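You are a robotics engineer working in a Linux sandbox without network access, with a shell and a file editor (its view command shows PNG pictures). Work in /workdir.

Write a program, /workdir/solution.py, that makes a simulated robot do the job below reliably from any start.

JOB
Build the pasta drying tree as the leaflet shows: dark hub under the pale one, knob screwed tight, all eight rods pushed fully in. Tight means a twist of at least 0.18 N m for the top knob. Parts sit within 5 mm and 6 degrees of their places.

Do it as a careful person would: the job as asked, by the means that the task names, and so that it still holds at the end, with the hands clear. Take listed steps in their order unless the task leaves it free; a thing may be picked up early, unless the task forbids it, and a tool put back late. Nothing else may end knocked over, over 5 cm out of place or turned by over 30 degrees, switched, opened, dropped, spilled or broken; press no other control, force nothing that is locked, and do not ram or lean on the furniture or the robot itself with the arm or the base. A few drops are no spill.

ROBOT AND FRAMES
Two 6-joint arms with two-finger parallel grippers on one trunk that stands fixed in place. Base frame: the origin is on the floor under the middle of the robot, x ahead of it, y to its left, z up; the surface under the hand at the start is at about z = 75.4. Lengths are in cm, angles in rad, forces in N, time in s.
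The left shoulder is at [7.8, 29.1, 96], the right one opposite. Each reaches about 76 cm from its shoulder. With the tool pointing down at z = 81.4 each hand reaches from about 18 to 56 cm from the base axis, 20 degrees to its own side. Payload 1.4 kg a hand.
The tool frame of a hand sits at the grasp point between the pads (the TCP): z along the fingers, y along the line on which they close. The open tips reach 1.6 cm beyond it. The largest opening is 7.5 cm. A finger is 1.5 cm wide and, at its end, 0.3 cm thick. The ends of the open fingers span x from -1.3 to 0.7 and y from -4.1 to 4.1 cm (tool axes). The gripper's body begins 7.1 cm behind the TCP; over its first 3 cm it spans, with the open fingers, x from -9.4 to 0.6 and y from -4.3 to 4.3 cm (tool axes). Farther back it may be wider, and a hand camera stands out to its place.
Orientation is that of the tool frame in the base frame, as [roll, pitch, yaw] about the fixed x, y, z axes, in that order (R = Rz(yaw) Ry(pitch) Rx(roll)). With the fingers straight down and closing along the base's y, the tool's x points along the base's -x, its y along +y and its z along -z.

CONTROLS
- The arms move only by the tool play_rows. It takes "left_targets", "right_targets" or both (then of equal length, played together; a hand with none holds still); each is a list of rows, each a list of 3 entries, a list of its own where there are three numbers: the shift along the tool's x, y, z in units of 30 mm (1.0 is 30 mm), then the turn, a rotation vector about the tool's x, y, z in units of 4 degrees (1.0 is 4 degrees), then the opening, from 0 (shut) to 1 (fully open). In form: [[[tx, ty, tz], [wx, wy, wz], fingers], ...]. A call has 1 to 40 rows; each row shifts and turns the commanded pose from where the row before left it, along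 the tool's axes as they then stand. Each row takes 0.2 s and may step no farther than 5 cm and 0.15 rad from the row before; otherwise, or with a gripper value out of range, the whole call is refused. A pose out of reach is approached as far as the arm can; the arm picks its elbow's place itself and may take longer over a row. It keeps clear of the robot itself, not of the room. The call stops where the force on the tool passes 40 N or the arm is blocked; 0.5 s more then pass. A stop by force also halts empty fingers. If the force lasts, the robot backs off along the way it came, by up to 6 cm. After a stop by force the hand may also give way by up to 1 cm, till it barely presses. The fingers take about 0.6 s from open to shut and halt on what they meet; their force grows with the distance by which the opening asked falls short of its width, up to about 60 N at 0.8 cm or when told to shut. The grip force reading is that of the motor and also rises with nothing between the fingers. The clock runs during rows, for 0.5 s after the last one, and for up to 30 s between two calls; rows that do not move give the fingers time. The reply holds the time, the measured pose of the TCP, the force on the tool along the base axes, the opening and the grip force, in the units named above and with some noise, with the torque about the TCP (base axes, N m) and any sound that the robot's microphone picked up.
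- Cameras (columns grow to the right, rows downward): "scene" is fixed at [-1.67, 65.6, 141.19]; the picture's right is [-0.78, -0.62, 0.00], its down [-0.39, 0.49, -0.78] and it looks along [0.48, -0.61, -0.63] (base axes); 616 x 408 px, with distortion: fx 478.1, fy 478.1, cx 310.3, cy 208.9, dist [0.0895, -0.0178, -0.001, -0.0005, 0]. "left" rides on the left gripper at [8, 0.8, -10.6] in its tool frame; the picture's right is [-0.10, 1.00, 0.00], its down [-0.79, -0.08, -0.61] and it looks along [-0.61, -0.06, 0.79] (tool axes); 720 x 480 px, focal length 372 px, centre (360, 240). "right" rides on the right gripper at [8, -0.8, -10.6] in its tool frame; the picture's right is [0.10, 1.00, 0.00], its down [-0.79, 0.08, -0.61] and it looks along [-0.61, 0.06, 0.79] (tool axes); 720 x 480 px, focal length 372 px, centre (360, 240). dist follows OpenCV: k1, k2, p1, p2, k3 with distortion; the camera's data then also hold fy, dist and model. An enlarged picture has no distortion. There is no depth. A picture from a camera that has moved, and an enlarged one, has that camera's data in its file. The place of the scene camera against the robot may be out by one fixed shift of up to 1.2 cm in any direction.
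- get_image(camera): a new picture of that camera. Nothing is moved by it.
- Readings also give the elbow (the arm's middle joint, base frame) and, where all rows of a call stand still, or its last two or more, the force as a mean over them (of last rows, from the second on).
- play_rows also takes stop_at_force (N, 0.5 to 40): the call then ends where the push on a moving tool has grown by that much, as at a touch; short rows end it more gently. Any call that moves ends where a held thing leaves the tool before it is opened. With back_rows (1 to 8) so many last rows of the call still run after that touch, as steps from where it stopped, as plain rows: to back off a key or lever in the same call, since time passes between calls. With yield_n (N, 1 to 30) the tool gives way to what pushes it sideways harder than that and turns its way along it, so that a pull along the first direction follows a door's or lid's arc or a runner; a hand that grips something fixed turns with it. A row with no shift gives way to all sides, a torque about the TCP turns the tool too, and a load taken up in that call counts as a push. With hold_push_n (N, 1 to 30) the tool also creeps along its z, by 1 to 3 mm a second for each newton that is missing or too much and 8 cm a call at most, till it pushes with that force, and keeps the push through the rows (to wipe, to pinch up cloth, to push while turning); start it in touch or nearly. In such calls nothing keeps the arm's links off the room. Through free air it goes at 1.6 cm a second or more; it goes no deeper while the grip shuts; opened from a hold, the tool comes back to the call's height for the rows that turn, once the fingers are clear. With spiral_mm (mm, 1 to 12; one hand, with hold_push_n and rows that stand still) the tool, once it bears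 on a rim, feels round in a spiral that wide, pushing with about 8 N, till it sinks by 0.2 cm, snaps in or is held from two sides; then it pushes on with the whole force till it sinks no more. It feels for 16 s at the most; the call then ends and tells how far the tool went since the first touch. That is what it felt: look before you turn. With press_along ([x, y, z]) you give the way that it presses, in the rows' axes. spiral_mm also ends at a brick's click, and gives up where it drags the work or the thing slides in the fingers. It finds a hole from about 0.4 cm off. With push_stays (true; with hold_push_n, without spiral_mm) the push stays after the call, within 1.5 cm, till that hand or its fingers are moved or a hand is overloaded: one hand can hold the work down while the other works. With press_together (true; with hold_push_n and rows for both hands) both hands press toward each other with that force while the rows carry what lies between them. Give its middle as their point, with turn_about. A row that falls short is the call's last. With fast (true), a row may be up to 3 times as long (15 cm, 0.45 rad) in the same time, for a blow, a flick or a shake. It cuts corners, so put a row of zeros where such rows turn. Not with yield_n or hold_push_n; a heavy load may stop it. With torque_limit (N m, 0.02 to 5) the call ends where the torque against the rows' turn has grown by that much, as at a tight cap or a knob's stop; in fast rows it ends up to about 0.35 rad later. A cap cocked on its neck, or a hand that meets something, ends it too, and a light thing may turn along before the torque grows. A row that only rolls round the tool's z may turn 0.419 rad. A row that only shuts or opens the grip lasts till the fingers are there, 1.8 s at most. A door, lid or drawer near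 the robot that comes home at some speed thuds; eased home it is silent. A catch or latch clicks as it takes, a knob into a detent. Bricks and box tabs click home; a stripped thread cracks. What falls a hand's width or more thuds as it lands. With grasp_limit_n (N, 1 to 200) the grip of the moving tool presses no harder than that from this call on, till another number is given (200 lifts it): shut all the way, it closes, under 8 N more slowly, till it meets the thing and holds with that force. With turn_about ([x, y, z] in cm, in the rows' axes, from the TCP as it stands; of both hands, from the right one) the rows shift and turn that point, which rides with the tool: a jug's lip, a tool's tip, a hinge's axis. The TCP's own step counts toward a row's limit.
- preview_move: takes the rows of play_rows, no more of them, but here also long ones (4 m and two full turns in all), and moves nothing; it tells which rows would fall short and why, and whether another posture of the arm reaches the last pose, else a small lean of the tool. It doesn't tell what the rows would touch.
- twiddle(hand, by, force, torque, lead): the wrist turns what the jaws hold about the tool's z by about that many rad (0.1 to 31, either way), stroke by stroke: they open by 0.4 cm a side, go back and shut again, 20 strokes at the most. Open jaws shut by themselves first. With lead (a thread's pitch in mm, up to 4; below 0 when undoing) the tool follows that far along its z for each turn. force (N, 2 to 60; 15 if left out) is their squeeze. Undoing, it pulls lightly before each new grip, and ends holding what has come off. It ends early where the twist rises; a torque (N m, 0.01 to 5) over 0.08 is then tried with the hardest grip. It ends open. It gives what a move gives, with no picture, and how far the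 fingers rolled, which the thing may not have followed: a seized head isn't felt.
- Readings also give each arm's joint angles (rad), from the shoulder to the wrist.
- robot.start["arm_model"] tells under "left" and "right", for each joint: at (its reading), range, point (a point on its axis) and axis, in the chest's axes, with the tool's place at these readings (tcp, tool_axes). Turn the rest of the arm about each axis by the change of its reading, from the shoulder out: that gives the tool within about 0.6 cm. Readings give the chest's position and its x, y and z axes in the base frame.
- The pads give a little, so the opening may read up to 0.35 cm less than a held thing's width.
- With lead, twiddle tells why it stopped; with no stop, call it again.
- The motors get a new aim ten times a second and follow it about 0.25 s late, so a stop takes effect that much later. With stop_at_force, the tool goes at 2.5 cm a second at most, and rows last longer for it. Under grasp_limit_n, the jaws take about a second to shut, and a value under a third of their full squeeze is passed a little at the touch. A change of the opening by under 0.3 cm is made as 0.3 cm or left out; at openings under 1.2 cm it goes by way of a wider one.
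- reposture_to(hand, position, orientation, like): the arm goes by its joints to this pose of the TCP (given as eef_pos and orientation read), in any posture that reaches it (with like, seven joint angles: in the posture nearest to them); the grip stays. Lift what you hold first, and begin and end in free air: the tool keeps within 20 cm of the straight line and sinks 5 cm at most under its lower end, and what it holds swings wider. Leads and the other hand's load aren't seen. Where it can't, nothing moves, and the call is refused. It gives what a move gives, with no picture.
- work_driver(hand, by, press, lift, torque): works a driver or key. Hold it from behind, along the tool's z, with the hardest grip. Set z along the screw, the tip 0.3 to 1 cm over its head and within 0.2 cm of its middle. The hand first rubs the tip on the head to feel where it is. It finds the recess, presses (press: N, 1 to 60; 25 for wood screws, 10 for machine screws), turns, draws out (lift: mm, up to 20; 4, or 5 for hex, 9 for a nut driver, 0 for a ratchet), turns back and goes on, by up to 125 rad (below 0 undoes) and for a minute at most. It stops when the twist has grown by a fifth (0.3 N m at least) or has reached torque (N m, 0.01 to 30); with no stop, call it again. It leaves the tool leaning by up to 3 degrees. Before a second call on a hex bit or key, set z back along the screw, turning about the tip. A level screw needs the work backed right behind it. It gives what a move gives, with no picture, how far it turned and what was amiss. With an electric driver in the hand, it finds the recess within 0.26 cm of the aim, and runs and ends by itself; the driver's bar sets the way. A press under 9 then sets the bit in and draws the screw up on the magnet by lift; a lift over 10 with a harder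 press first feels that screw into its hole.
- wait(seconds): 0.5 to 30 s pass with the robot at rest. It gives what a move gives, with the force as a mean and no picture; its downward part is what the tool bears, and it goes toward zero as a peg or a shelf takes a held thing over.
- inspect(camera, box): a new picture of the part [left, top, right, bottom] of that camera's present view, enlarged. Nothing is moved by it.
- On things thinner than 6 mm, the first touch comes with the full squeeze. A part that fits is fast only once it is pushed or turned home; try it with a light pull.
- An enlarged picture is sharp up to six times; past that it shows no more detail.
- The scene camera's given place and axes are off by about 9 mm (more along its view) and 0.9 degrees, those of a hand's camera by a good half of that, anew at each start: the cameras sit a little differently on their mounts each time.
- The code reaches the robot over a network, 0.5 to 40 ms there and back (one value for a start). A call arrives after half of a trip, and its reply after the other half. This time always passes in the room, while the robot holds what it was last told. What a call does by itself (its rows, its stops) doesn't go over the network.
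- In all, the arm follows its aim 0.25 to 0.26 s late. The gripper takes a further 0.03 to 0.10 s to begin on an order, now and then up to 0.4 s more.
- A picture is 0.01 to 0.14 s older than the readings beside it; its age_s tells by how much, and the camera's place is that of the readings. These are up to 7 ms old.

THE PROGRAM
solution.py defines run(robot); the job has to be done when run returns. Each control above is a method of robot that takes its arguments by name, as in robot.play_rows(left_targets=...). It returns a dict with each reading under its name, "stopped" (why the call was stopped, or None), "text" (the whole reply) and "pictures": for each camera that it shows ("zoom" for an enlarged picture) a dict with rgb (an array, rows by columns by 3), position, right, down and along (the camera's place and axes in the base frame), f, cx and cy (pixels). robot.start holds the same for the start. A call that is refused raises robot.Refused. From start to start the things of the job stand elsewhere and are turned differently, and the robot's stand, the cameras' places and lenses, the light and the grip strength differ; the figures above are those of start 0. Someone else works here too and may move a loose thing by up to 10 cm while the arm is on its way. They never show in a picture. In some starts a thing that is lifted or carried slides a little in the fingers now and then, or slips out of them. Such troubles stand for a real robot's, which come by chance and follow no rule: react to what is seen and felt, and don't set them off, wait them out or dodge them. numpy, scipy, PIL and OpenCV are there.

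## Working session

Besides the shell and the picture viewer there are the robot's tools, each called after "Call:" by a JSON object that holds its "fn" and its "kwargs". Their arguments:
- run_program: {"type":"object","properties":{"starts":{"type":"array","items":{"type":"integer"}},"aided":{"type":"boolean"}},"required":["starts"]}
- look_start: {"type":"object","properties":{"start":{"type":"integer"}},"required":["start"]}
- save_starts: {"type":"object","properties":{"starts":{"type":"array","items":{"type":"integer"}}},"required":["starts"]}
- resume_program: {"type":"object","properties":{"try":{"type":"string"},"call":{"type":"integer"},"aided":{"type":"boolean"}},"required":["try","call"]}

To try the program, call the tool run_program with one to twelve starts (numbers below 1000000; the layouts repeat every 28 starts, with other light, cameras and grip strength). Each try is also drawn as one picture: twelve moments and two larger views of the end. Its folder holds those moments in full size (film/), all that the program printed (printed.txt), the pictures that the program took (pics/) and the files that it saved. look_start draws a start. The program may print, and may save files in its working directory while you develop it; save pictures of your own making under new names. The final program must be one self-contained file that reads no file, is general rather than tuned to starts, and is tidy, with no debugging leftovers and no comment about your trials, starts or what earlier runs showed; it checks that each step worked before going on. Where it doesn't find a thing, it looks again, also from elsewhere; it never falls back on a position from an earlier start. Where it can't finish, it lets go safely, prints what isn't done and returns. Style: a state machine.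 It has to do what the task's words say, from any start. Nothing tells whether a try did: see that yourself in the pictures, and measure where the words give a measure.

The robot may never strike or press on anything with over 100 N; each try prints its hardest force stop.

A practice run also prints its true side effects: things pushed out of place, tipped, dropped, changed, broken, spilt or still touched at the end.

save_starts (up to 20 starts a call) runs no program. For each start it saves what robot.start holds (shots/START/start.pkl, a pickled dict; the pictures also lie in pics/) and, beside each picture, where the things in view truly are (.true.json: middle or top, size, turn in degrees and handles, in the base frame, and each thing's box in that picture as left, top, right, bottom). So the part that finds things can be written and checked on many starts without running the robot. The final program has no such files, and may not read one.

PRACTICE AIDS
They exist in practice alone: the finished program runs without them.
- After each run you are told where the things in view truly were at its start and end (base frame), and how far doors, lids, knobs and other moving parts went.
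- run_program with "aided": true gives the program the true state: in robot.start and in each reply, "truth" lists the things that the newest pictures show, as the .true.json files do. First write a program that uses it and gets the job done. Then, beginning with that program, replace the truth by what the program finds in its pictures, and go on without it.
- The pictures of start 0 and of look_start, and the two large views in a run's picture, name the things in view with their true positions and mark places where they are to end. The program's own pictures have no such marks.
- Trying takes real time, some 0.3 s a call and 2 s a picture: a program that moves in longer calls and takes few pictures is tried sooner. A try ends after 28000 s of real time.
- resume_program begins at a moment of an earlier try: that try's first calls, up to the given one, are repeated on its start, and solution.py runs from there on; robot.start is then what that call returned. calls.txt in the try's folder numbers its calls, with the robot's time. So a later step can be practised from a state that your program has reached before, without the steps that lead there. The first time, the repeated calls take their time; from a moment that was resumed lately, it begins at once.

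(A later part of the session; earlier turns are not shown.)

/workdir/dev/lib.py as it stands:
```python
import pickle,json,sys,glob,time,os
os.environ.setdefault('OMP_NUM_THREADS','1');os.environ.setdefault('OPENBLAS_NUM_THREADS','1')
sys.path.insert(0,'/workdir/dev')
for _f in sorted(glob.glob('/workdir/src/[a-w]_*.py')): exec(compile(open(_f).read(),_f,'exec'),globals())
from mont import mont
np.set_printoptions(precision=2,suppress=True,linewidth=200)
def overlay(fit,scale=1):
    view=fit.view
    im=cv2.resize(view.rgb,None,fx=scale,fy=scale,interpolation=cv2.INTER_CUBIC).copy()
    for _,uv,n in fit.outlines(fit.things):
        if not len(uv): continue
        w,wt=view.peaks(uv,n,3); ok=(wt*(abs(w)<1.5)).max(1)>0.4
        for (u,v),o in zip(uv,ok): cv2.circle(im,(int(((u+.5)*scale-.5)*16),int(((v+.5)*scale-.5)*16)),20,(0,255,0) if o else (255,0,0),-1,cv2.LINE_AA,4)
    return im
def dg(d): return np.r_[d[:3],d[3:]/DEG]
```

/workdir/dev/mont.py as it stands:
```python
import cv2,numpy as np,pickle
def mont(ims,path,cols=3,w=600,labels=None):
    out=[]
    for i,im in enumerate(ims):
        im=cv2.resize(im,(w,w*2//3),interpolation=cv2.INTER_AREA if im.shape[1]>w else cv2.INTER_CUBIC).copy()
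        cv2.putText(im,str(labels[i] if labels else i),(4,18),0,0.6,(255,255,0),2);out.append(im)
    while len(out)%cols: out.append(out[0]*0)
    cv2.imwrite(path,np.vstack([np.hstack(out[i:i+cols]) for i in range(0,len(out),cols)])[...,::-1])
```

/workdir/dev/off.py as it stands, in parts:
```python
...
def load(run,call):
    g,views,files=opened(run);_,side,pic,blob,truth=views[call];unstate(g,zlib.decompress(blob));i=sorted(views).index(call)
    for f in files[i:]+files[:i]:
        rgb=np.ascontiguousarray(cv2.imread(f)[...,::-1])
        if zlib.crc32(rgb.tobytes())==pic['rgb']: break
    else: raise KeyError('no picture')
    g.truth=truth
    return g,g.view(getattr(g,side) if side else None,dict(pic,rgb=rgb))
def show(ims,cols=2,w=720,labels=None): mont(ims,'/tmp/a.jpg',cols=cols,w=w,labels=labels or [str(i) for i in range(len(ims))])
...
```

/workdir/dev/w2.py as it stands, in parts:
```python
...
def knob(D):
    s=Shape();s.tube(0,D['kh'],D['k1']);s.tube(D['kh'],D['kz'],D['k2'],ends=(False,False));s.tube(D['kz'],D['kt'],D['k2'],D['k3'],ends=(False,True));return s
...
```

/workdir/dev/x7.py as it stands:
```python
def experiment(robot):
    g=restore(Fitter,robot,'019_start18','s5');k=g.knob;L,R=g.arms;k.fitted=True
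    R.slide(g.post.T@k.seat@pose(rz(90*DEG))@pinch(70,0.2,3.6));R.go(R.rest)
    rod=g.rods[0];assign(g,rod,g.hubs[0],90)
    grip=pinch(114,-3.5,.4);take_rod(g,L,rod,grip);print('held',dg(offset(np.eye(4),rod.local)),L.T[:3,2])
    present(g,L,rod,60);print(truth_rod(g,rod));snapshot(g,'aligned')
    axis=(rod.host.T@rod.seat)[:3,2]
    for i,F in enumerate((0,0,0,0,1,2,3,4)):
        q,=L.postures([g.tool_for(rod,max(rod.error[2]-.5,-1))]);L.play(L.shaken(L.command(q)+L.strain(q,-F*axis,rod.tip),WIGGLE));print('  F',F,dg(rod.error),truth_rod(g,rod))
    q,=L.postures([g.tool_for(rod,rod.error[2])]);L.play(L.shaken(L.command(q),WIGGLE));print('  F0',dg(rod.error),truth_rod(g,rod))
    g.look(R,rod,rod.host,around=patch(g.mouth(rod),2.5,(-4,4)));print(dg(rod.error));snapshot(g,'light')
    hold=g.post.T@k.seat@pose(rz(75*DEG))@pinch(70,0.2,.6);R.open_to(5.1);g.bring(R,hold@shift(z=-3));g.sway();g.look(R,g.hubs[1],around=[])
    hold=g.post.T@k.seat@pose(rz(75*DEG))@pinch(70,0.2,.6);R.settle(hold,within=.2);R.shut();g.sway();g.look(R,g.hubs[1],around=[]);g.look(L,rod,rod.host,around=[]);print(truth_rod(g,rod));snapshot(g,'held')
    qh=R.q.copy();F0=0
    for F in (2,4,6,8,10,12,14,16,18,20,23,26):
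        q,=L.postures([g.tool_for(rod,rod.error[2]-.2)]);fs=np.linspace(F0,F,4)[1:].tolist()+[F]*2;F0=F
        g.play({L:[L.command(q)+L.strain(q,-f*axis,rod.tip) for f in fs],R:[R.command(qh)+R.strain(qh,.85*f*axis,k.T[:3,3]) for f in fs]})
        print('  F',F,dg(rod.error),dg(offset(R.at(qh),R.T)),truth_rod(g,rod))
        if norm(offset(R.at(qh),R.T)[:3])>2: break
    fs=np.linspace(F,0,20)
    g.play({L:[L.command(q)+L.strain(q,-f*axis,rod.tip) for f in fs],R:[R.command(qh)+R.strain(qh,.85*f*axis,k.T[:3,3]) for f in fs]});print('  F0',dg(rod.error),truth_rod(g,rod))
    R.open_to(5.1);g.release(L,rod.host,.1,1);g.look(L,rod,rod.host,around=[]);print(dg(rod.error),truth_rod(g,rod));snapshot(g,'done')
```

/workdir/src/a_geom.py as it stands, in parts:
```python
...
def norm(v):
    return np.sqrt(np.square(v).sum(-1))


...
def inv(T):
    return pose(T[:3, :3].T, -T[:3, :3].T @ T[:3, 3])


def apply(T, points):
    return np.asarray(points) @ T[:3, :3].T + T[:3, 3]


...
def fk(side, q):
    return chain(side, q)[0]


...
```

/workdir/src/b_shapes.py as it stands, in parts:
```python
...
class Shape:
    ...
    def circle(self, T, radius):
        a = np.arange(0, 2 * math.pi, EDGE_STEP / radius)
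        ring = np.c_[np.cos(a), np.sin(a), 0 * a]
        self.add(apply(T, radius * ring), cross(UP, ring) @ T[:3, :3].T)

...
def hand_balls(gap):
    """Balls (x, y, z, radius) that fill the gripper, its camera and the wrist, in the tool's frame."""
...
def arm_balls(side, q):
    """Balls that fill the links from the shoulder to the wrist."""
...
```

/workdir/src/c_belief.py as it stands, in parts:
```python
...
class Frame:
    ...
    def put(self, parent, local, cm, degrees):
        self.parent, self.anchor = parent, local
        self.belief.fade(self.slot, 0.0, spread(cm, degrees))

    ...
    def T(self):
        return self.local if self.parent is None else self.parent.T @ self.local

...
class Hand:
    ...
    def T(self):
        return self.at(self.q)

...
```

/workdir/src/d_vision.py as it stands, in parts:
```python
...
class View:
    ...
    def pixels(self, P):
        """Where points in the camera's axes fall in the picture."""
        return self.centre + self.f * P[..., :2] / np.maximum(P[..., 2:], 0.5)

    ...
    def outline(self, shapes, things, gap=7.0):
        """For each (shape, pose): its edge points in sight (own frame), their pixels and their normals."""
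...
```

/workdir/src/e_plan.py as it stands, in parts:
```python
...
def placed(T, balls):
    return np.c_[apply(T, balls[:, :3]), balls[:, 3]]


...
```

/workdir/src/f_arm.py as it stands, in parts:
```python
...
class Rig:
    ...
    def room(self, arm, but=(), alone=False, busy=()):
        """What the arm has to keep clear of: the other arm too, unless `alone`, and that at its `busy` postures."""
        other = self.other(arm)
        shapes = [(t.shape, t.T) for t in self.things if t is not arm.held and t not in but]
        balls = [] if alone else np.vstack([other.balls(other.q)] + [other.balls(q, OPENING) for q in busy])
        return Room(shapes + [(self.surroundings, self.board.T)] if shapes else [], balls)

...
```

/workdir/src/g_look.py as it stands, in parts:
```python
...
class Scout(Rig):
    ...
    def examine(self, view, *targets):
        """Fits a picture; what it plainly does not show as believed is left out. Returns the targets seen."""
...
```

```bash
cd /workdir && cat > dev/t15.py <<'E'
from lib import *
import pickle,re,collections
np.set_printoptions(precision=2,suppress=True,linewidth=200)
D=pickle.load(open('/workdir/runs/023_start24/probe.pkl','rb'))
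c=collections.Counter(re.sub(r'[-0-9.]+','#',d[2])[:200] for d in D)
for k,v in c.most_common(8): print(v,k)
C=np.array([d[1] for d in D]);bad=np.array(['other arm' in d[2] for d in D])
for lo in np.arange(-3,4,.5): m=(C>=lo)&(C<lo+.5);print(lo,m.sum(),bad[m].sum())
nb=lambda s,q:np.vstack([placed(fk(s,q),hand_balls(2.0)),arm_balls(s,q)])
for i in np.argsort(-np.where(bad,C,-9))[:14]:
    A,B=nb('left',D[i][0][0]),nb('right',D[i][0][1]);d=norm(A[:,None,:3]-B[:,:3])-A[:,3:]-B[:,3];j,k=np.unravel_index(d.argmin(),d.shape);H=hand_balls(2.0)
    print(round(C[i],2),H[j] if j<len(H) else j-len(H),H[k] if k<len(H) else k-len(H),D[i][2][:110])
E
cd dev && python3 t15.py
```

```text
612 every row is in reach
23 left hand would fall short: row # (row #: the arm would meet the other arm; short by # cm and # rad; another posture of the arm reaches the last pose)
right hand would fall short: row # (row #: the ar
20 left hand would fall short: row #, # (row #: the arm would meet the other arm; short by # cm and # rad; another posture of the arm reaches the last pose)
right hand would fall short: row # (row #: the
17 left hand would fall short: row #, # (row #: the arm would meet the other arm; short by # cm and # rad; another posture of the arm reaches the last pose)
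13 left hand would fall short: row #, # (row #: the arm would meet the other arm; short by # cm and # rad; another posture of the arm reaches the last pose)
right hand would fall short: row #, # (row #: 
7 right hand would fall short: row #, # (row #: the arm would meet the other arm; short by # cm and # rad; another posture of the arm reaches the last pose)
3 right hand would fall short: row # (row #: the arm would meet the other arm; short by # cm and # rad; another posture of the arm reaches the last pose)
3 left hand would fall short: row # (row #: the arm would meet the other arm; short by # cm and # rad; another posture of the arm reaches the last pose)
-3.0 77 32
-2.5 93 30
-2.0 71 11
-1.5 72 12
-1.0 51 2
-0.5 48 0
0.0 49 0
0.5 43 0
1.0 33 0
1.5 34 0
2.0 34 0
2.5 32 0
3.0 32 1
3.5 31 0
3.2 7 13 right hand would fall short: row 5 (row 5: the arm would meet the other arm; short by 1.1 cm and 0.017 rad; an
-0.91 [-8.7  0.  -6.2  0.8] [ -4.4   0.  -16.6   3. ] left hand would fall short: row 5, 6 (row 5: the arm would meet the other arm; short by 1.0 cm and 0.035 rad; 
-1.0 [-1.4 -2.8 -7.8  2.2] [-8.7  3.6 -6.2  0.8] left hand would fall short: row 5, 6 (row 5: the arm would meet the other arm; short by 0.5 cm and 0.017 rad; 
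-1.01 [-8.7  3.6 -6.2  0.8] [ -4.4   0.  -19.    3. ] left hand would fall short: row 5 (row 5: the arm would meet the other arm; short by 1.2 cm and 0.035 rad; ano
-1.06 [ -4.4   0.  -19.    3. ] [-7.4 -2.8 -7.8  2.2] left hand would fall short: row 5 (row 5: the arm would meet the other arm; short by 4.0 cm and 0.087 rad; ano
-1.09 11 [-7.4 -2.8 -7.8  2.2] left hand would fall short: row 5 (row 5: the arm would meet the other arm; short by 1.9 cm and 0.035 rad; ano
-1.16 [ -4.4   0.  -11.5   3. ] [0.45 1.2  1.35 0.2 ] left hand would fall short: row 5, 6 (row 5: the arm would meet the other arm; short by 0.5 cm and 0.017 rad; 
-1.19 13 [ -4.4   0.  -19.    3. ] left hand would fall short: row 4 (row 4: the arm would meet the other arm; short by 1.4 cm and 0.07 rad; anot
-1.19 [-7.4 -2.8 -7.8  2.2] 12 left hand would fall short: row 5 (row 5: the arm would meet the other arm; short by 1.0 cm and 0.035 rad; ano
-1.2 [-4.91 -2.05 -4.2   1.05] [  1.7   0.  -11.8   0.9] left hand would fall short: row 5, 6 (row 5: the arm would meet the other arm; short by 1.2 cm and 0.017 rad; 
-1.22 [-8.7 -3.6 -6.2  0.8] 13 left hand would fall short: row 5, 6 (row 5: the arm would meet the other arm; short by 0.7 cm and 0.017 rad; 
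-1.25 [ -4.4   0.  -19.    3. ] [-8.7  0.  -6.2  0.8] left hand would fall short: row 5, 6 (row 5: the arm would meet the other arm; short by 1.3 cm and 0.052 rad; 
-1.3 [ -4.4   0.  -14.    3. ] [  8.6   0.4 -11.4   1.7] left hand would fall short: row 5, 6 (row 5: the arm would meet the other arm; short by 0.8 cm and 0.052 rad; 
-1.36 13 [ -4.4   0.  -14.    3. ] left hand would fall short: row 5, 6 (row 5: the arm would meet the other arm; short by 1.7 cm and 0.035 rad; 
```

```bash
cd /workdir && cat > dev/t16.py <<'E'
from off import *
ims=[]
for run,call in (('022_start18',364),('022_start18',367),('019_start18',271),('022_start18',382)):
    g,v=load(run,call);g.examine(v,g.hubs[1]);g.knob.put(g.post,g.knob.seat,0,0)
    uv=v.pixels(apply(inv(v.T),g.knob.T[:3,3]));r=2.6*v.f/norm(g.knob.T[:3,3]-v.T[:3,3]);k=600/(2*r)
    M=np.array([[k,0,300-k*uv[0]],[0,k,300-k*uv[1]]]);im=cv2.warpAffine(v.rgb,M,(600,600),flags=cv2.INTER_CUBIC);im=(255*(im/255.)**.6).astype(np.uint8)
    for _,p,n in v.outline([(g.knob.shape,g.knob.T)],g.things,3):
        for x in p@M[:,:2].T+M[:,2]: cv2.circle(im,tuple(x.round().astype(int).tolist()),2,(0,255,0),-1)
    ims.append(im)
show(ims,2,600)
E
cd dev && python3 t16.py
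```

```text
(no output)
```

View /tmp/a.jpg

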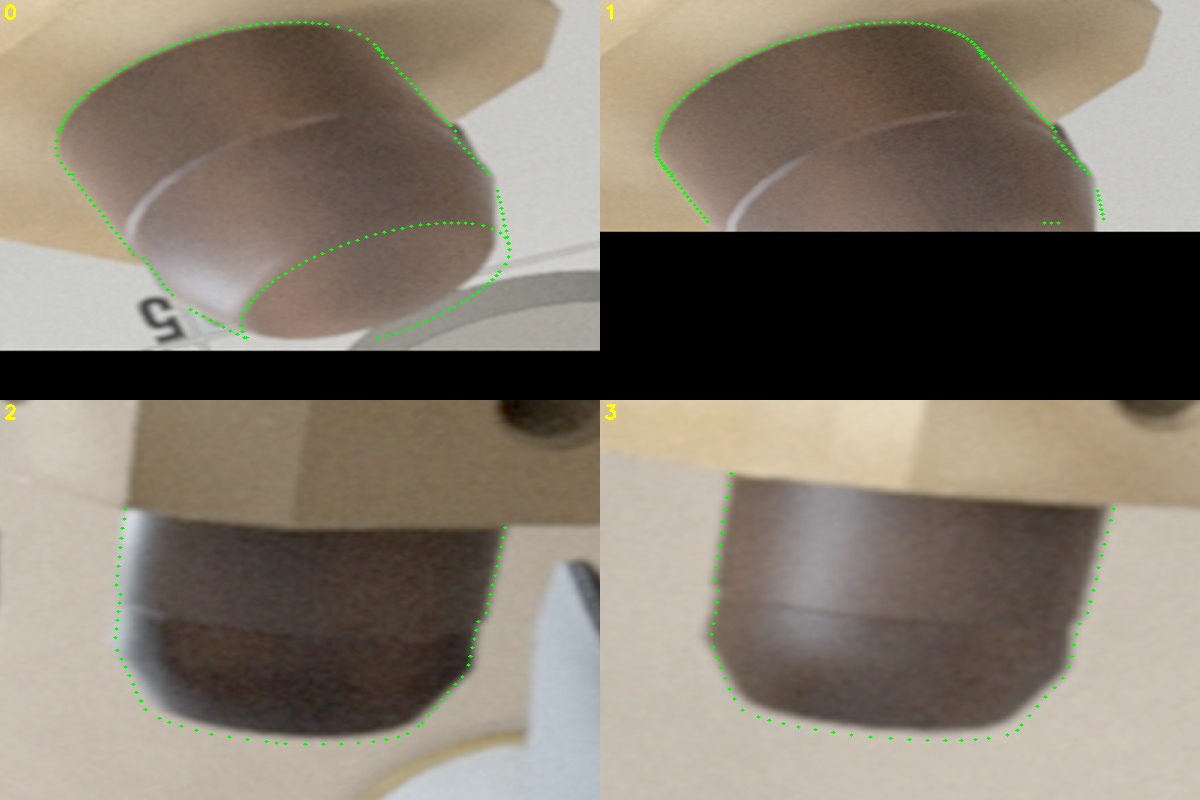

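```bash
cd /workdir; cat build.sh; wc -l src/* dev/*.py
```

```text
#!/bin/bash
# build.sh [experiment files...]: with none, the final program
cd /workdir
if [ $# -eq 0 ]; then cat src/*.py > solution.py; else cat src/*.py dev/harness.py $(for x in "$@"; do echo dev/$x.py; done) > solution.py; fi
python3 -m py_compile solution.py && wc -l solution.py
   191 src/a_geom.py
   285 src/b_shapes.py
   174 src/c_belief.py
   297 src/d_vision.py
    87 src/e_plan.py
   213 src/f_arm.py
   230 src/g_look.py
   172 src/h_grip.py
    60 src/i_fit.py
    74 dev/devlib.py
    27 dev/dry.py
    42 dev/e1.py
    26 dev/e2.py
    17 dev/e3.py
    52 dev/explib.py
    38 dev/f0.py
    34 dev/grip.py
    87 dev/harness.py
    16 dev/ideal.py
    95 dev/kin.py
    15 dev/lib.py
     7 dev/m.py
     8 dev/mont.py
    27 dev/off.py
    12 dev/stiff.py
    21 dev/t1.py
     8 dev/t10.py
    29 dev/t11.py
     6 dev/t12.py
    25 dev/t13.py
    14 dev/t14.py
    12 dev/t15.py
    10 dev/t16.py
    36 dev/t2.py
    16 dev/t3.py
    14 dev/t4.py
    12 dev/t5.py
     9 dev/t6.py
     6 dev/t7.py
     9 dev/t8.py
    22 dev/t9.py
   298 dev/vis.py
    31 dev/w0.py
    57 dev/w1.py
    24 dev/w2.py
    44 dev/x1.py
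    27 dev/x2.py
     8 dev/x3.py
     3 dev/x4.py
    29 dev/x5.py
    15 dev/x6.py
    22 dev/x7.py
    17 dev/x8.py
    10 dev/xk.py
    34 dev/xlib.py
     9 dev/xr.py
  3163 total
```

```bash
cd /workdir; cat src/a_geom.py src/b_shapes.py
```

```text
import functools
import itertools
import math

import cv2
import numpy as np
from scipy.linalg import block_diag
from scipy.sparse.csgraph import dijkstra
from scipy.spatial import ConvexHull
from scipy.spatial.transform import Rotation

# ---------------------------------------------------------------- geometry (cm, rad)

DEG = math.pi / 180
UP = np.array([0.0, 0.0, 1.0])


def rx(a):
    c, s = math.cos(a), math.sin(a)
    return np.array([[1, 0, 0], [0, c, -s], [0, s, c]])


def ry(a):
    c, s = math.cos(a), math.sin(a)
    return np.array([[c, 0, s], [0, 1, 0], [-s, 0, c]])


def rz(a):
    c, s = math.cos(a), math.sin(a)
    return np.array([[c, -s, 0], [s, c, 0], [0, 0, 1]])


def rot(v):
    return cv2.Rodrigues(np.array(v, float))[0]


def rotvec(R):
    return cv2.Rodrigues(np.array(R, float))[0][:, 0]


def skew(v):
    return np.array([[0, -v[2], v[1]], [v[2], 0, -v[0]], [-v[1], v[0], 0]])


def cross(a, b):
    return a[..., [1, 2, 0]] * b[..., [2, 0, 1]] - a[..., [2, 0, 1]] * b[..., [1, 2, 0]]


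def norm(v):
    return np.sqrt(np.square(v).sum(-1))


def unit(v):
    return np.asarray(v, float) / max(norm(v), 1e-9)


def pose(R=None, p=(0, 0, 0)):
    T = np.eye(4)
    if R is not None:
        T[:3, :3] = R
    T[:3, 3] = p
    return T


def shift(x=0.0, y=0.0, z=0.0):
    return pose(p=(x, y, z))


def moved(T, step):
    """T shifted along the base's axes."""
    return pose(T[:3, :3], T[:3, 3] + step)


def inv(T):
    return pose(T[:3, :3].T, -T[:3, :3].T @ T[:3, 3])


def apply(T, points):
    return np.asarray(points) @ T[:3, :3].T + T[:3, 3]


def nudge(T, d):
    """T shifted by d[:3] and turned by d[3:], both along its own axes."""
    return T @ pose(rot(d[3:]), d[:3])


def offset(A, B):
    """The nudge that takes A to B."""
    D = inv(A) @ B
    return np.concatenate([D[:3, 3], rotvec(D[:3, :3])])


def carry(T):
    """Turns a small nudge of a frame into the nudge of what is fixed to it at T."""
    C = np.zeros((6, 6))
    C[:3, :3] = C[3:, 3:] = T[:3, :3].T
    C[:3, 3:] = -T[:3, :3].T @ skew(T[:3, 3])
    return C


def spread(cm, degrees):
    return np.concatenate([np.ones(3) * cm, np.ones(3) * degrees * DEG])


def grid(x0, x1, y0, y1, step):
    return np.stack(np.meshgrid(np.arange(x0, x1, step), np.arange(y0, y1, step), indexing="ij"), -1).reshape(-1, 2)


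def between(A, B, step=1.5, turn=4 * DEG):
    """Poses from just after A to B, on a straight line."""
    d = offset(A, B)
    n = max(1, math.ceil(max(norm(d[:3]) / step, norm(d[3:]) / turn)))
    return [nudge(A, d * k / n) for k in range(1, n + 1)]


# ---------------------------------------------------------------- the arms' kinematics

SIDE = {"left": -1.0, "right": 1.0}
LOW = np.array([-2.58, -1.535, 0.035, -1.535, 0.035, -2.059])
HIGH = np.array([3.01, 2.059, 3.054, 1.535, 3.106, 2.059])
DOWN = np.diag([-1.0, 1.0, -1.0])
WRIST_TO_TCP = np.array([4.4, 0.0, 16.63])
UPPER, FORE, FORE_BEND = 26.4, math.hypot(24.5, 6.0), math.atan2(6.0, 24.5)
OPENING = 7.5


def aim(azimuth, tilt, roll=0.0):
    """Tool axes, in degrees: pointing down at tilt 0, level along the azimuth at tilt 90."""
    return rz(azimuth * DEG) @ ry(-tilt * DEG) @ DOWN @ rz(roll * DEG)


def chain(side, q):
    """The tool's pose, and a point on each joint's axis with that axis."""
    s = SIDE[side]
    Z = rz(s * q[0])
    foot = np.array([6.0, -30.0 * s, 96.0])
    shoulder = foot + 2.0 * Z[:, 0]
    elbow = shoulder + UPPER * (math.sin(q[1]) * Z[:, 0] + math.cos(q[1]) * UP)
    bend = q[1] + q[2] - FORE_BEND
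    fore = elbow + FORE * (math.sin(bend) * Z[:, 0] + math.cos(bend) * UP)
    P = Z @ ry(q[1] + q[2] + q[3] - math.pi)
    wrist = fore - 7.4 * P[:, 2]
    R = P @ rx(-s * (q[4] - math.pi / 2)) @ DOWN @ rz(s * q[5])
    points = np.array([foot, shoulder, elbow, fore, wrist, wrist])
    axes = np.array([s * UP, Z[:, 1], Z[:, 1], Z[:, 1], -s * P[:, 0], s * R[:, 2]])
    return pose(R, wrist + R @ WRIST_TO_TCP), points, axes


def fk(side, q):
    return chain(side, q)[0]


def jacobian(side, q):
    """The tool's nudge for a turn of each joint."""
    T, points, axes = chain(side, q)
    return np.vstack([(cross(axes, T[:3, 3] - points) @ T[:3, :3]).T, (axes @ T[:3, :3]).T])


def ik(side, T):
    s = SIDE[side]
    wrist = T[:3, 3] - T[:3, :3] @ WRIST_TO_TCP - (6.0, -30.0 * s, 96.0)
    azimuth = math.atan2(wrist[1], wrist[0])
    M = rz(-azimuth) @ T[:3, :3] @ DOWN
    bend = math.asin(max(-1.0, min(1.0, -M[1, 2])))
    pitch = math.atan2(M[0, 2], M[2, 2])
    roll = -math.atan2(M[1, 0], M[1, 1])
    u = math.hypot(wrist[0], wrist[1]) - 2.0 + 7.4 * math.sin(pitch)
    v = wrist[2] + 7.4 * math.cos(pitch)
    c = (u * u + v * v - UPPER ** 2 - FORE ** 2) / (2 * UPPER * FORE)
    if abs(c) > 1:
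        return None
    e = math.acos(c)
    q2 = math.atan2(u, v) - math.atan2(FORE * math.sin(e), UPPER + FORE * c)
    q3 = e + FORE_BEND
    q4 = (pitch - q2 - q3) % (2 * math.pi) - math.pi
    return np.array([s * azimuth, q2, q3, q4, math.pi / 2 - s * bend, s * roll])


def leeway(q):
    """How far a posture is from the joints' limits, a stretched elbow and a locked wrist."""
    return min((q - LOW).min(), (HIGH - q).min(), q[2] - FORE_BEND - 0.25, 1.3 - abs(q[4] - math.pi / 2))


def camera_mount(side):
    s = SIDE[side]
    along = unit([-0.609, 0.0595 * s, 0.791])
    right = np.array([0.0975 * s, 0.995, 0.0])
    right = unit(right - along * (along @ right))
    return pose(np.c_[right, cross(along, right), along], [7.96, -0.77 * s, -10.63])


# ---------------------------------------------------------------- the shapes of things

EDGE_STEP = 0.04
BOARD_Z, BOARD_THICK = 76.6, 1.2
COLLAR_TOP, SOCKET_DEPTH = 4.7, 3.5
SHOULDER, SPIGOT_TOP, STUD_TOP = 21.5, 27.1, 28.5
HUB_HALF, HUB_THICK, HOLE_DEPTH = 2.8, 2.8, 2.0
ROD_HALF, KNOB_HALF = 8.0, 1.6
LEAFLET_LEAN = 24 * DEG
STAND = shift(10.0, -32.0)
NOTCHES = [pose(ry(90 * DEG), (-6.0, s * (21.5 + 4.2 * k), 1.5)) for s in (1, -1) for k in range(4)]


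def square(half, half_y=None):
    return np.array([[1, 1], [-1, 1], [-1, -1], [1, -1]]) * (half, half_y or half)


def level(outline, z):
    return np.c_[outline, np.full(len(outline), z)]


def box(x0, x1, y0, y1, z0, z1):
    return np.array(list(itertools.product((x0, x1), (y0, y1), (z0, z1))), float)


class Shape:
    """A rigid thing: its sharp edges, its round flanks, the solids that hide them and its bulk."""

    def __init__(self):
        self.points, self.tangents, self.corners = np.zeros((3, 0, 3))
        self.counts = np.zeros(0, int)
        self.tubes, self.solids, self.blocks = [], [], []

    def add(self, points, tangents):
        self.points = np.vstack([self.points, points])
        self.tangents = np.vstack([self.tangents, tangents])
        self.counts = np.r_[self.counts, np.arange(len(points)) - len(points) // 2]

    def line(self, a, b):
        length = norm(b - a)
        trim = min(0.12, 0.3 * length)
        s = np.arange(trim, length - trim, EDGE_STEP)[:, None]
        self.add(a + s * unit(b - a), np.tile(unit(b - a), (len(s), 1)))

    def loop(self, corners):
        for a, b in zip(corners, np.roll(corners, -1, 0)):
            self.line(a, b)

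    def circle(self, T, radius):
        a = np.arange(0, 2 * math.pi, EDGE_STEP / radius)
        ring = np.c_[np.cos(a), np.sin(a), 0 * a]
        self.add(apply(T, radius * ring), cross(UP, ring) @ T[:3, :3].T)

    def solid(self, corners):
        self.corners = np.vstack([self.corners, corners])
        middle = corners.mean(0)
        planes = np.unique(ConvexHull(corners).equations.round(6), axis=0)
        self.solids.append((middle, norm(corners - middle).max(), planes))

    def block(self, middle, half_x, half_y, half_z, radius=0.0):
        self.blocks.append((shift(*middle), (half_x - radius, half_y - radius, half_z, radius)))

    def prism(self, outline, z0, z1, ends=(True, True), radius=0.0):
        low, high = level(outline, z0), level(outline, z1)
        for a, b in zip(low, high):
            self.line(a, b)
        for ring in itertools.compress((low, high), ends):
            self.loop(ring)
        self.solid(np.vstack([low, high]))
        self.block((*outline.mean(0), (z0 + z1) / 2), *np.ptp(outline, axis=0) / 2, (z1 - z0) / 2, radius)

    def tube(self, z0, z1, r0, r1, ends=(True, True)):
        a = np.arange(20) * math.pi / 10
        ring = np.c_[np.cos(a), np.sin(a)]
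        self.tubes.append((z0, z1, r0, r1))
        self.solid(np.vstack([level(r0 * ring, z0), level(r1 * ring, z1)]))
        self.block((0, 0, (z0 + z1) / 2), r0, r0, (z1 - z0) / 2, r0)
        for z, r in itertools.compress(((z0, r0), (z1, r1)), ends):
            self.circle(shift(z=z), r)

    def slender(self):
        size = np.ptp(np.vstack([self.points, self.corners]), axis=0)
        return size[2] > 4 * size[0]

    def balls(self):
        """Balls (x, y, z, radius) that fill the bulk."""
        balls = []
        for T, (x, y, z, radius) in self.blocks:
            halves = np.array([x + radius, y + radius, z])
            r = halves.min()
            rows = [np.linspace(r - h, h - r, 1 + math.ceil(1.5 * (h - r) / r)) for h in halves]
            balls.append(level(apply(T, list(itertools.product(*rows))), r))
        return np.vstack(balls)

    def edges(self, eye, angle):
        """Edge samples about `angle` apart as seen from `eye`: points and tangents."""
        rays = self.points - eye
        seen = norm(cross(self.tangents, rays)) / np.square(rays).sum(1)
        every = 2 ** np.round(np.log2(np.clip(angle / (EDGE_STEP * seen + 1e-9), 1, 512))).astype(int)
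        keep = self.counts % every == 0
        out = [(self.points[keep], self.tangents[keep])]
        reach, bearing = math.hypot(eye[0], eye[1]), math.atan2(eye[1], eye[0])
        for z0, z1, r0, r1 in self.tubes:
            c = (r0 + (r1 - r0) * (eye[2] - z0) / (z1 - z0)) / max(reach, 1e-6)
            for sign in (-1, 1) if abs(c) < 0.95 else ():
                a = bearing + sign * math.acos(c)
                low, high = [np.array([r * math.cos(a), r * math.sin(a), z]) for z, r in ((z0, r0), (z1, r1))]
                n = round(math.acos(min(1.0, unit(low - eye) @ unit(high - eye))) / angle)
                p = low + (np.arange(n)[:, None] + 0.5) / max(n, 1) * (high - low)
                out.append((p, np.tile(unit(high - low), (n, 1))))
        return [np.vstack(column) for column in zip(*out)]

    def hides(self, eye, points, margin):
        hidden = np.zeros(len(points), bool)
        rays = points - eye
        lengths = np.square(rays).sum(1)
        for middle, radius, planes in self.solids:
            t = np.clip(rays @ (middle - eye) / lengths, 0, 1)
            near = np.flatnonzero(norm(eye - middle + t[:, None] * rays) < radius + 0.3)
            if len(near):
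                slope = rays[near] @ planes[:, :3].T
                t = (margin - planes[:, :3] @ eye - planes[:, 3]) / np.where(np.abs(slope) < 1e-9, 1e-9, slope)
                enter, leave = np.where(slope < 0, t, 0.0).max(1), np.where(slope >= 0, t, 1.0).min(1)
                hidden[near] |= np.maximum(enter, 0.0) < np.minimum(leave, 1.0)
        return hidden


def board_shape():
    shape = Shape()
    shape.prism(square(15.85, 37.92), -BOARD_THICK, 0, (False, True))
    shape.prism(square(2.5) + STAND[:2, 3], 0, 2.97)
    for x, y in itertools.product((-11.5, -0.5), (-27.8, 27.8)):
        shape.prism(square(0.4, 7.8) + (x, y), 0, 1.0, (False, True))
    return shape


def surroundings_shape():
    """The table and the leaflet that leans behind the board, in the board's frame."""
    shape = Shape()
    shape.block((0, 0, -BOARD_THICK - 10), 200, 200, 10)
    shape.blocks.append((shift(26.6, 0, 12.0) @ pose(ry(LEAFLET_LEAN)), (0.3, 21.2, 14.6, 0.0)))
    return shape


def pedestal_shape():
    """What the robot keeps its hands from: its own stand and the feet of its arms."""
    shape = Shape()
    shape.block((-10, 0, 56), 27.3, 44.6, 30.7)
    for y in (-30, 30):
        shape.block((6, y, 90), 7, 7, 11.6, 7)
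    return shape


def base_shape():
    shape = Shape()
    shape.tube(0, 2.6, 8.8, 8.8)
    shape.tube(2.6, COLLAR_TOP, 2.4, 2.4)
    shape.loop(level(square(1.125), COLLAR_TOP))
    return shape


def post_shape():
    shape = Shape()
    shape.prism(square(0.9), 0, SHOULDER)
    shape.prism(square(0.6), SHOULDER, SPIGOT_TOP - 0.1, (False, True))
    shape.tube(SPIGOT_TOP, STUD_TOP - 0.05, 0.25, 0.25, (False, True))
    return shape


def hub_shape(twist):
    shape = Shape()
    a, b, h = HUB_HALF, HUB_HALF - 0.8, HUB_THICK / 2
    shape.prism(np.array([[a, b], [b, a], [-b, a], [-a, b], [-a, -b], [-b, -a], [b, -a], [a, -b]]), -h, h, radius=1.0)
    for z in (-h, h):
        shape.loop(level(square(0.76), z) @ rz(twist).T)
    for k in range(4):
        shape.circle(pose(rz(k * 90 * DEG)) @ pose(ry(90 * DEG), (a, 0, 0)), 0.615)
    return shape


def knob_shape():
    shape = Shape()
    shape.tube(-KNOB_HALF, 0.0, 1.6, 1.6, (True, False))
    shape.tube(0.0, 0.7, 1.55, 1.55, (False, False))
    shape.tube(0.7, 1.5, 1.55, 1.25, (False, True))
    shape.circle(shift(z=-KNOB_HALF), 0.42)
    return shape


def rod_shape():
    shape = Shape()
    shape.tube(0.13 - ROD_HALF, ROD_HALF - 0.13, 0.5, 0.5)
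    return shape


def upright(period, step):
    return [rz(a * DEG) for a in range(0, period, step)]


def lying(period, step):
    return [R @ ry(90 * DEG) for R in upright(period, step)]


def pinch(tilt, height, short):
    """The tool's pose in a part's frame, with the TCP that much short of the part's axis."""
    return pose(aim(0, tilt), (0, 0, height)) @ shift(z=-short)


class Kind:
    """A sort of part: how it looks and lies, its symmetries, and the (cost, tool pose) pairs by which it is held."""

    def __init__(self, shape, colour, rests, step, reversible, width, newtons, grips):
        self.shape, self.colour, self.rests = shape, colour, rests
        self.width, self.weight, self.grips = width, newtons, grips
        self.spins = np.array([pose(R @ flip) for flip in [np.eye(3), DOWN][:1 + reversible] for R in upright(360, step)])
        self.turns = np.array([1, 1, step == 90])
        self.middle, self.tip = (shape.corners.min(0) + shape.corners.max(0)) / 2, shape.corners[:, 2].min() * UP


BASE = Kind(base_shape(), None, upright(90, 15), 90, False, 4.8, 17.0, [])
POST = Kind(post_shape(), (0.0, 0.56, 0.02), lying(360, 4), 90, False, 1.8, 0.55,
            [(abs(tilt - 78) / 40 + abs(z - 14) / 10, pinch(tilt, z, 0.0)) for tilt in range(-116, 117, 8) if abs(tilt) > 55
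             for z in (10, 12, 14, 16, 18)])
DARK_HUB, PALE_HUB = [Kind(hub_shape(twist * DEG), colour, upright(90, 10) + lying(180, 15), 90, True, 2 * HUB_HALF, 0.45,
                           [(0.0, pinch(tilt, 0, 0.8)) for tilt in range(-90, 91, 3)])
                      for twist, colour in ((0, (-0.55, 0.41, -0.07)), (45, POST.colour))]
KNOB = Kind(knob_shape(), DARK_HUB.colour, [np.eye(3), DOWN] + lying(360, 30), 15, False, 2 * KNOB_HALF, 0.15,
            [(0.0, pinch(tilt, 0, 0.6)) for tilt in range(-180, 180, 6)])
ROD = Kind(rod_shape(), POST.colour, lying(180, 5), 15, True, 1.0, 0.09,
           [(abs(z) / 10 + short - 0.4, pinch(tilt, z, short)) for tilt in range(42, 139, 8)
            for z in (-6.5, -3.5, -1.5, 0, 1.5, 3.5, 6.5) for short in (0.4, 1.15)])

FINGER_CUTS = np.array([[-5.5, -9.4, 0.3, 2.6], [-4.9, -6.6, 0.3, 2.4], [-1.04, -3.1, 0.1, 0.75], [1.6, -0.8, 0.0, 0.28]])
FINGER_FRONT = 0.65


@functools.lru_cache(None)
def hand_shape(gap):
    """What the hand hides from its camera. FINGER_CUTS holds z, back edge, inner and outer face."""
    shape = Shape()
    rings = [box(back, FINGER_FRONT, inner + gap / 2, outer + gap / 2, z, z) for z, back, inner, outer in FINGER_CUTS]
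    for s, i in itertools.product((1, -1), range(3)):
        shape.solid(np.vstack(rings[i:i + 2]) * (1, s, 1))
    shape.solid(box(-9.4, FINGER_FRONT, -2.6 - gap / 2, 2.6 + gap / 2, -7.2, -5.5))
    shape.solid(box(-9.4, FINGER_FRONT, -4.4, 4.4, -10.1, -7.1))
    return shape


def open_fingers_shape():
    shape = Shape()
    outline = np.array([[0.65, 0, 1.6], [0.65, 0.276, 1.6], [0.65, 0.743, -1.04], [0.65, 2.35, -4.9]])
    back = np.array([[-0.93, 0, 1.3], [-4.49, 0.227, -2.6]])
    for s, edge in itertools.product((1, -1), (outline, back)):
        edge = (edge + (0, OPENING / 2, 0)) * (1, s, 1)
        for a, b in zip(edge, edge[1:]):
            shape.line(a, b)
    return shape


@functools.lru_cache(None)
def hand_balls(gap):
    """Balls (x, y, z, radius) that fill the gripper, its camera and the wrist, in the tool's frame."""
    balls = []
    for z in (1.35, 0.5, -0.4, -1.4, -2.6, -4.2):
        back, thick = [np.interp(z, FINGER_CUTS[:, 0], FINGER_CUTS[:, k]) for k in (1, 3)]
        r = max(0.2, thick / 2)
        balls += [(x, s * (gap / 2 + r), z, r) for x in np.linspace(back + r, FINGER_FRONT - r, 4) for s in (1, -1)]
    balls += [(x, y, -7.8, 2.2) for x in (-7.4, -4.4, -1.4) for y in (-2.8, 0, 2.8)]
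    balls += [(x, y, -6.2, 0.8) for x in (-8.7, 0.0) for y in np.linspace(-1, 1, 5) * max(3.6, 1.8 + gap / 2)]
    balls += [(-4.4, 0, z, 3.0) for z in (-11.5, -14.0, -16.6, -19.0)]
    balls += [(x, 0, -11.8, 0.9) for x in (0.0, 1.7, 3.4, 5.1, 6.8)] + [(8.6, 0.4, -11.4, 1.7), (8.6, -0.4, -11.4, 1.7)]
    return np.array(balls)


def arm_balls(side, q):
    """Balls that fill the links from the shoulder to the wrist."""
    _, points, axes = chain(side, q)
    t = np.linspace(0, 1, 6)[:, None]
    upper, fore = points[1] + t * (points[2] - points[1]), points[2] + t * (points[3] - points[2])
    motor = points[4] - 6.3 * SIDE[side] * axes[4]
    return level(np.vstack([upper, fore, (points[3] + motor) / 2, motor]), 4.2)
```

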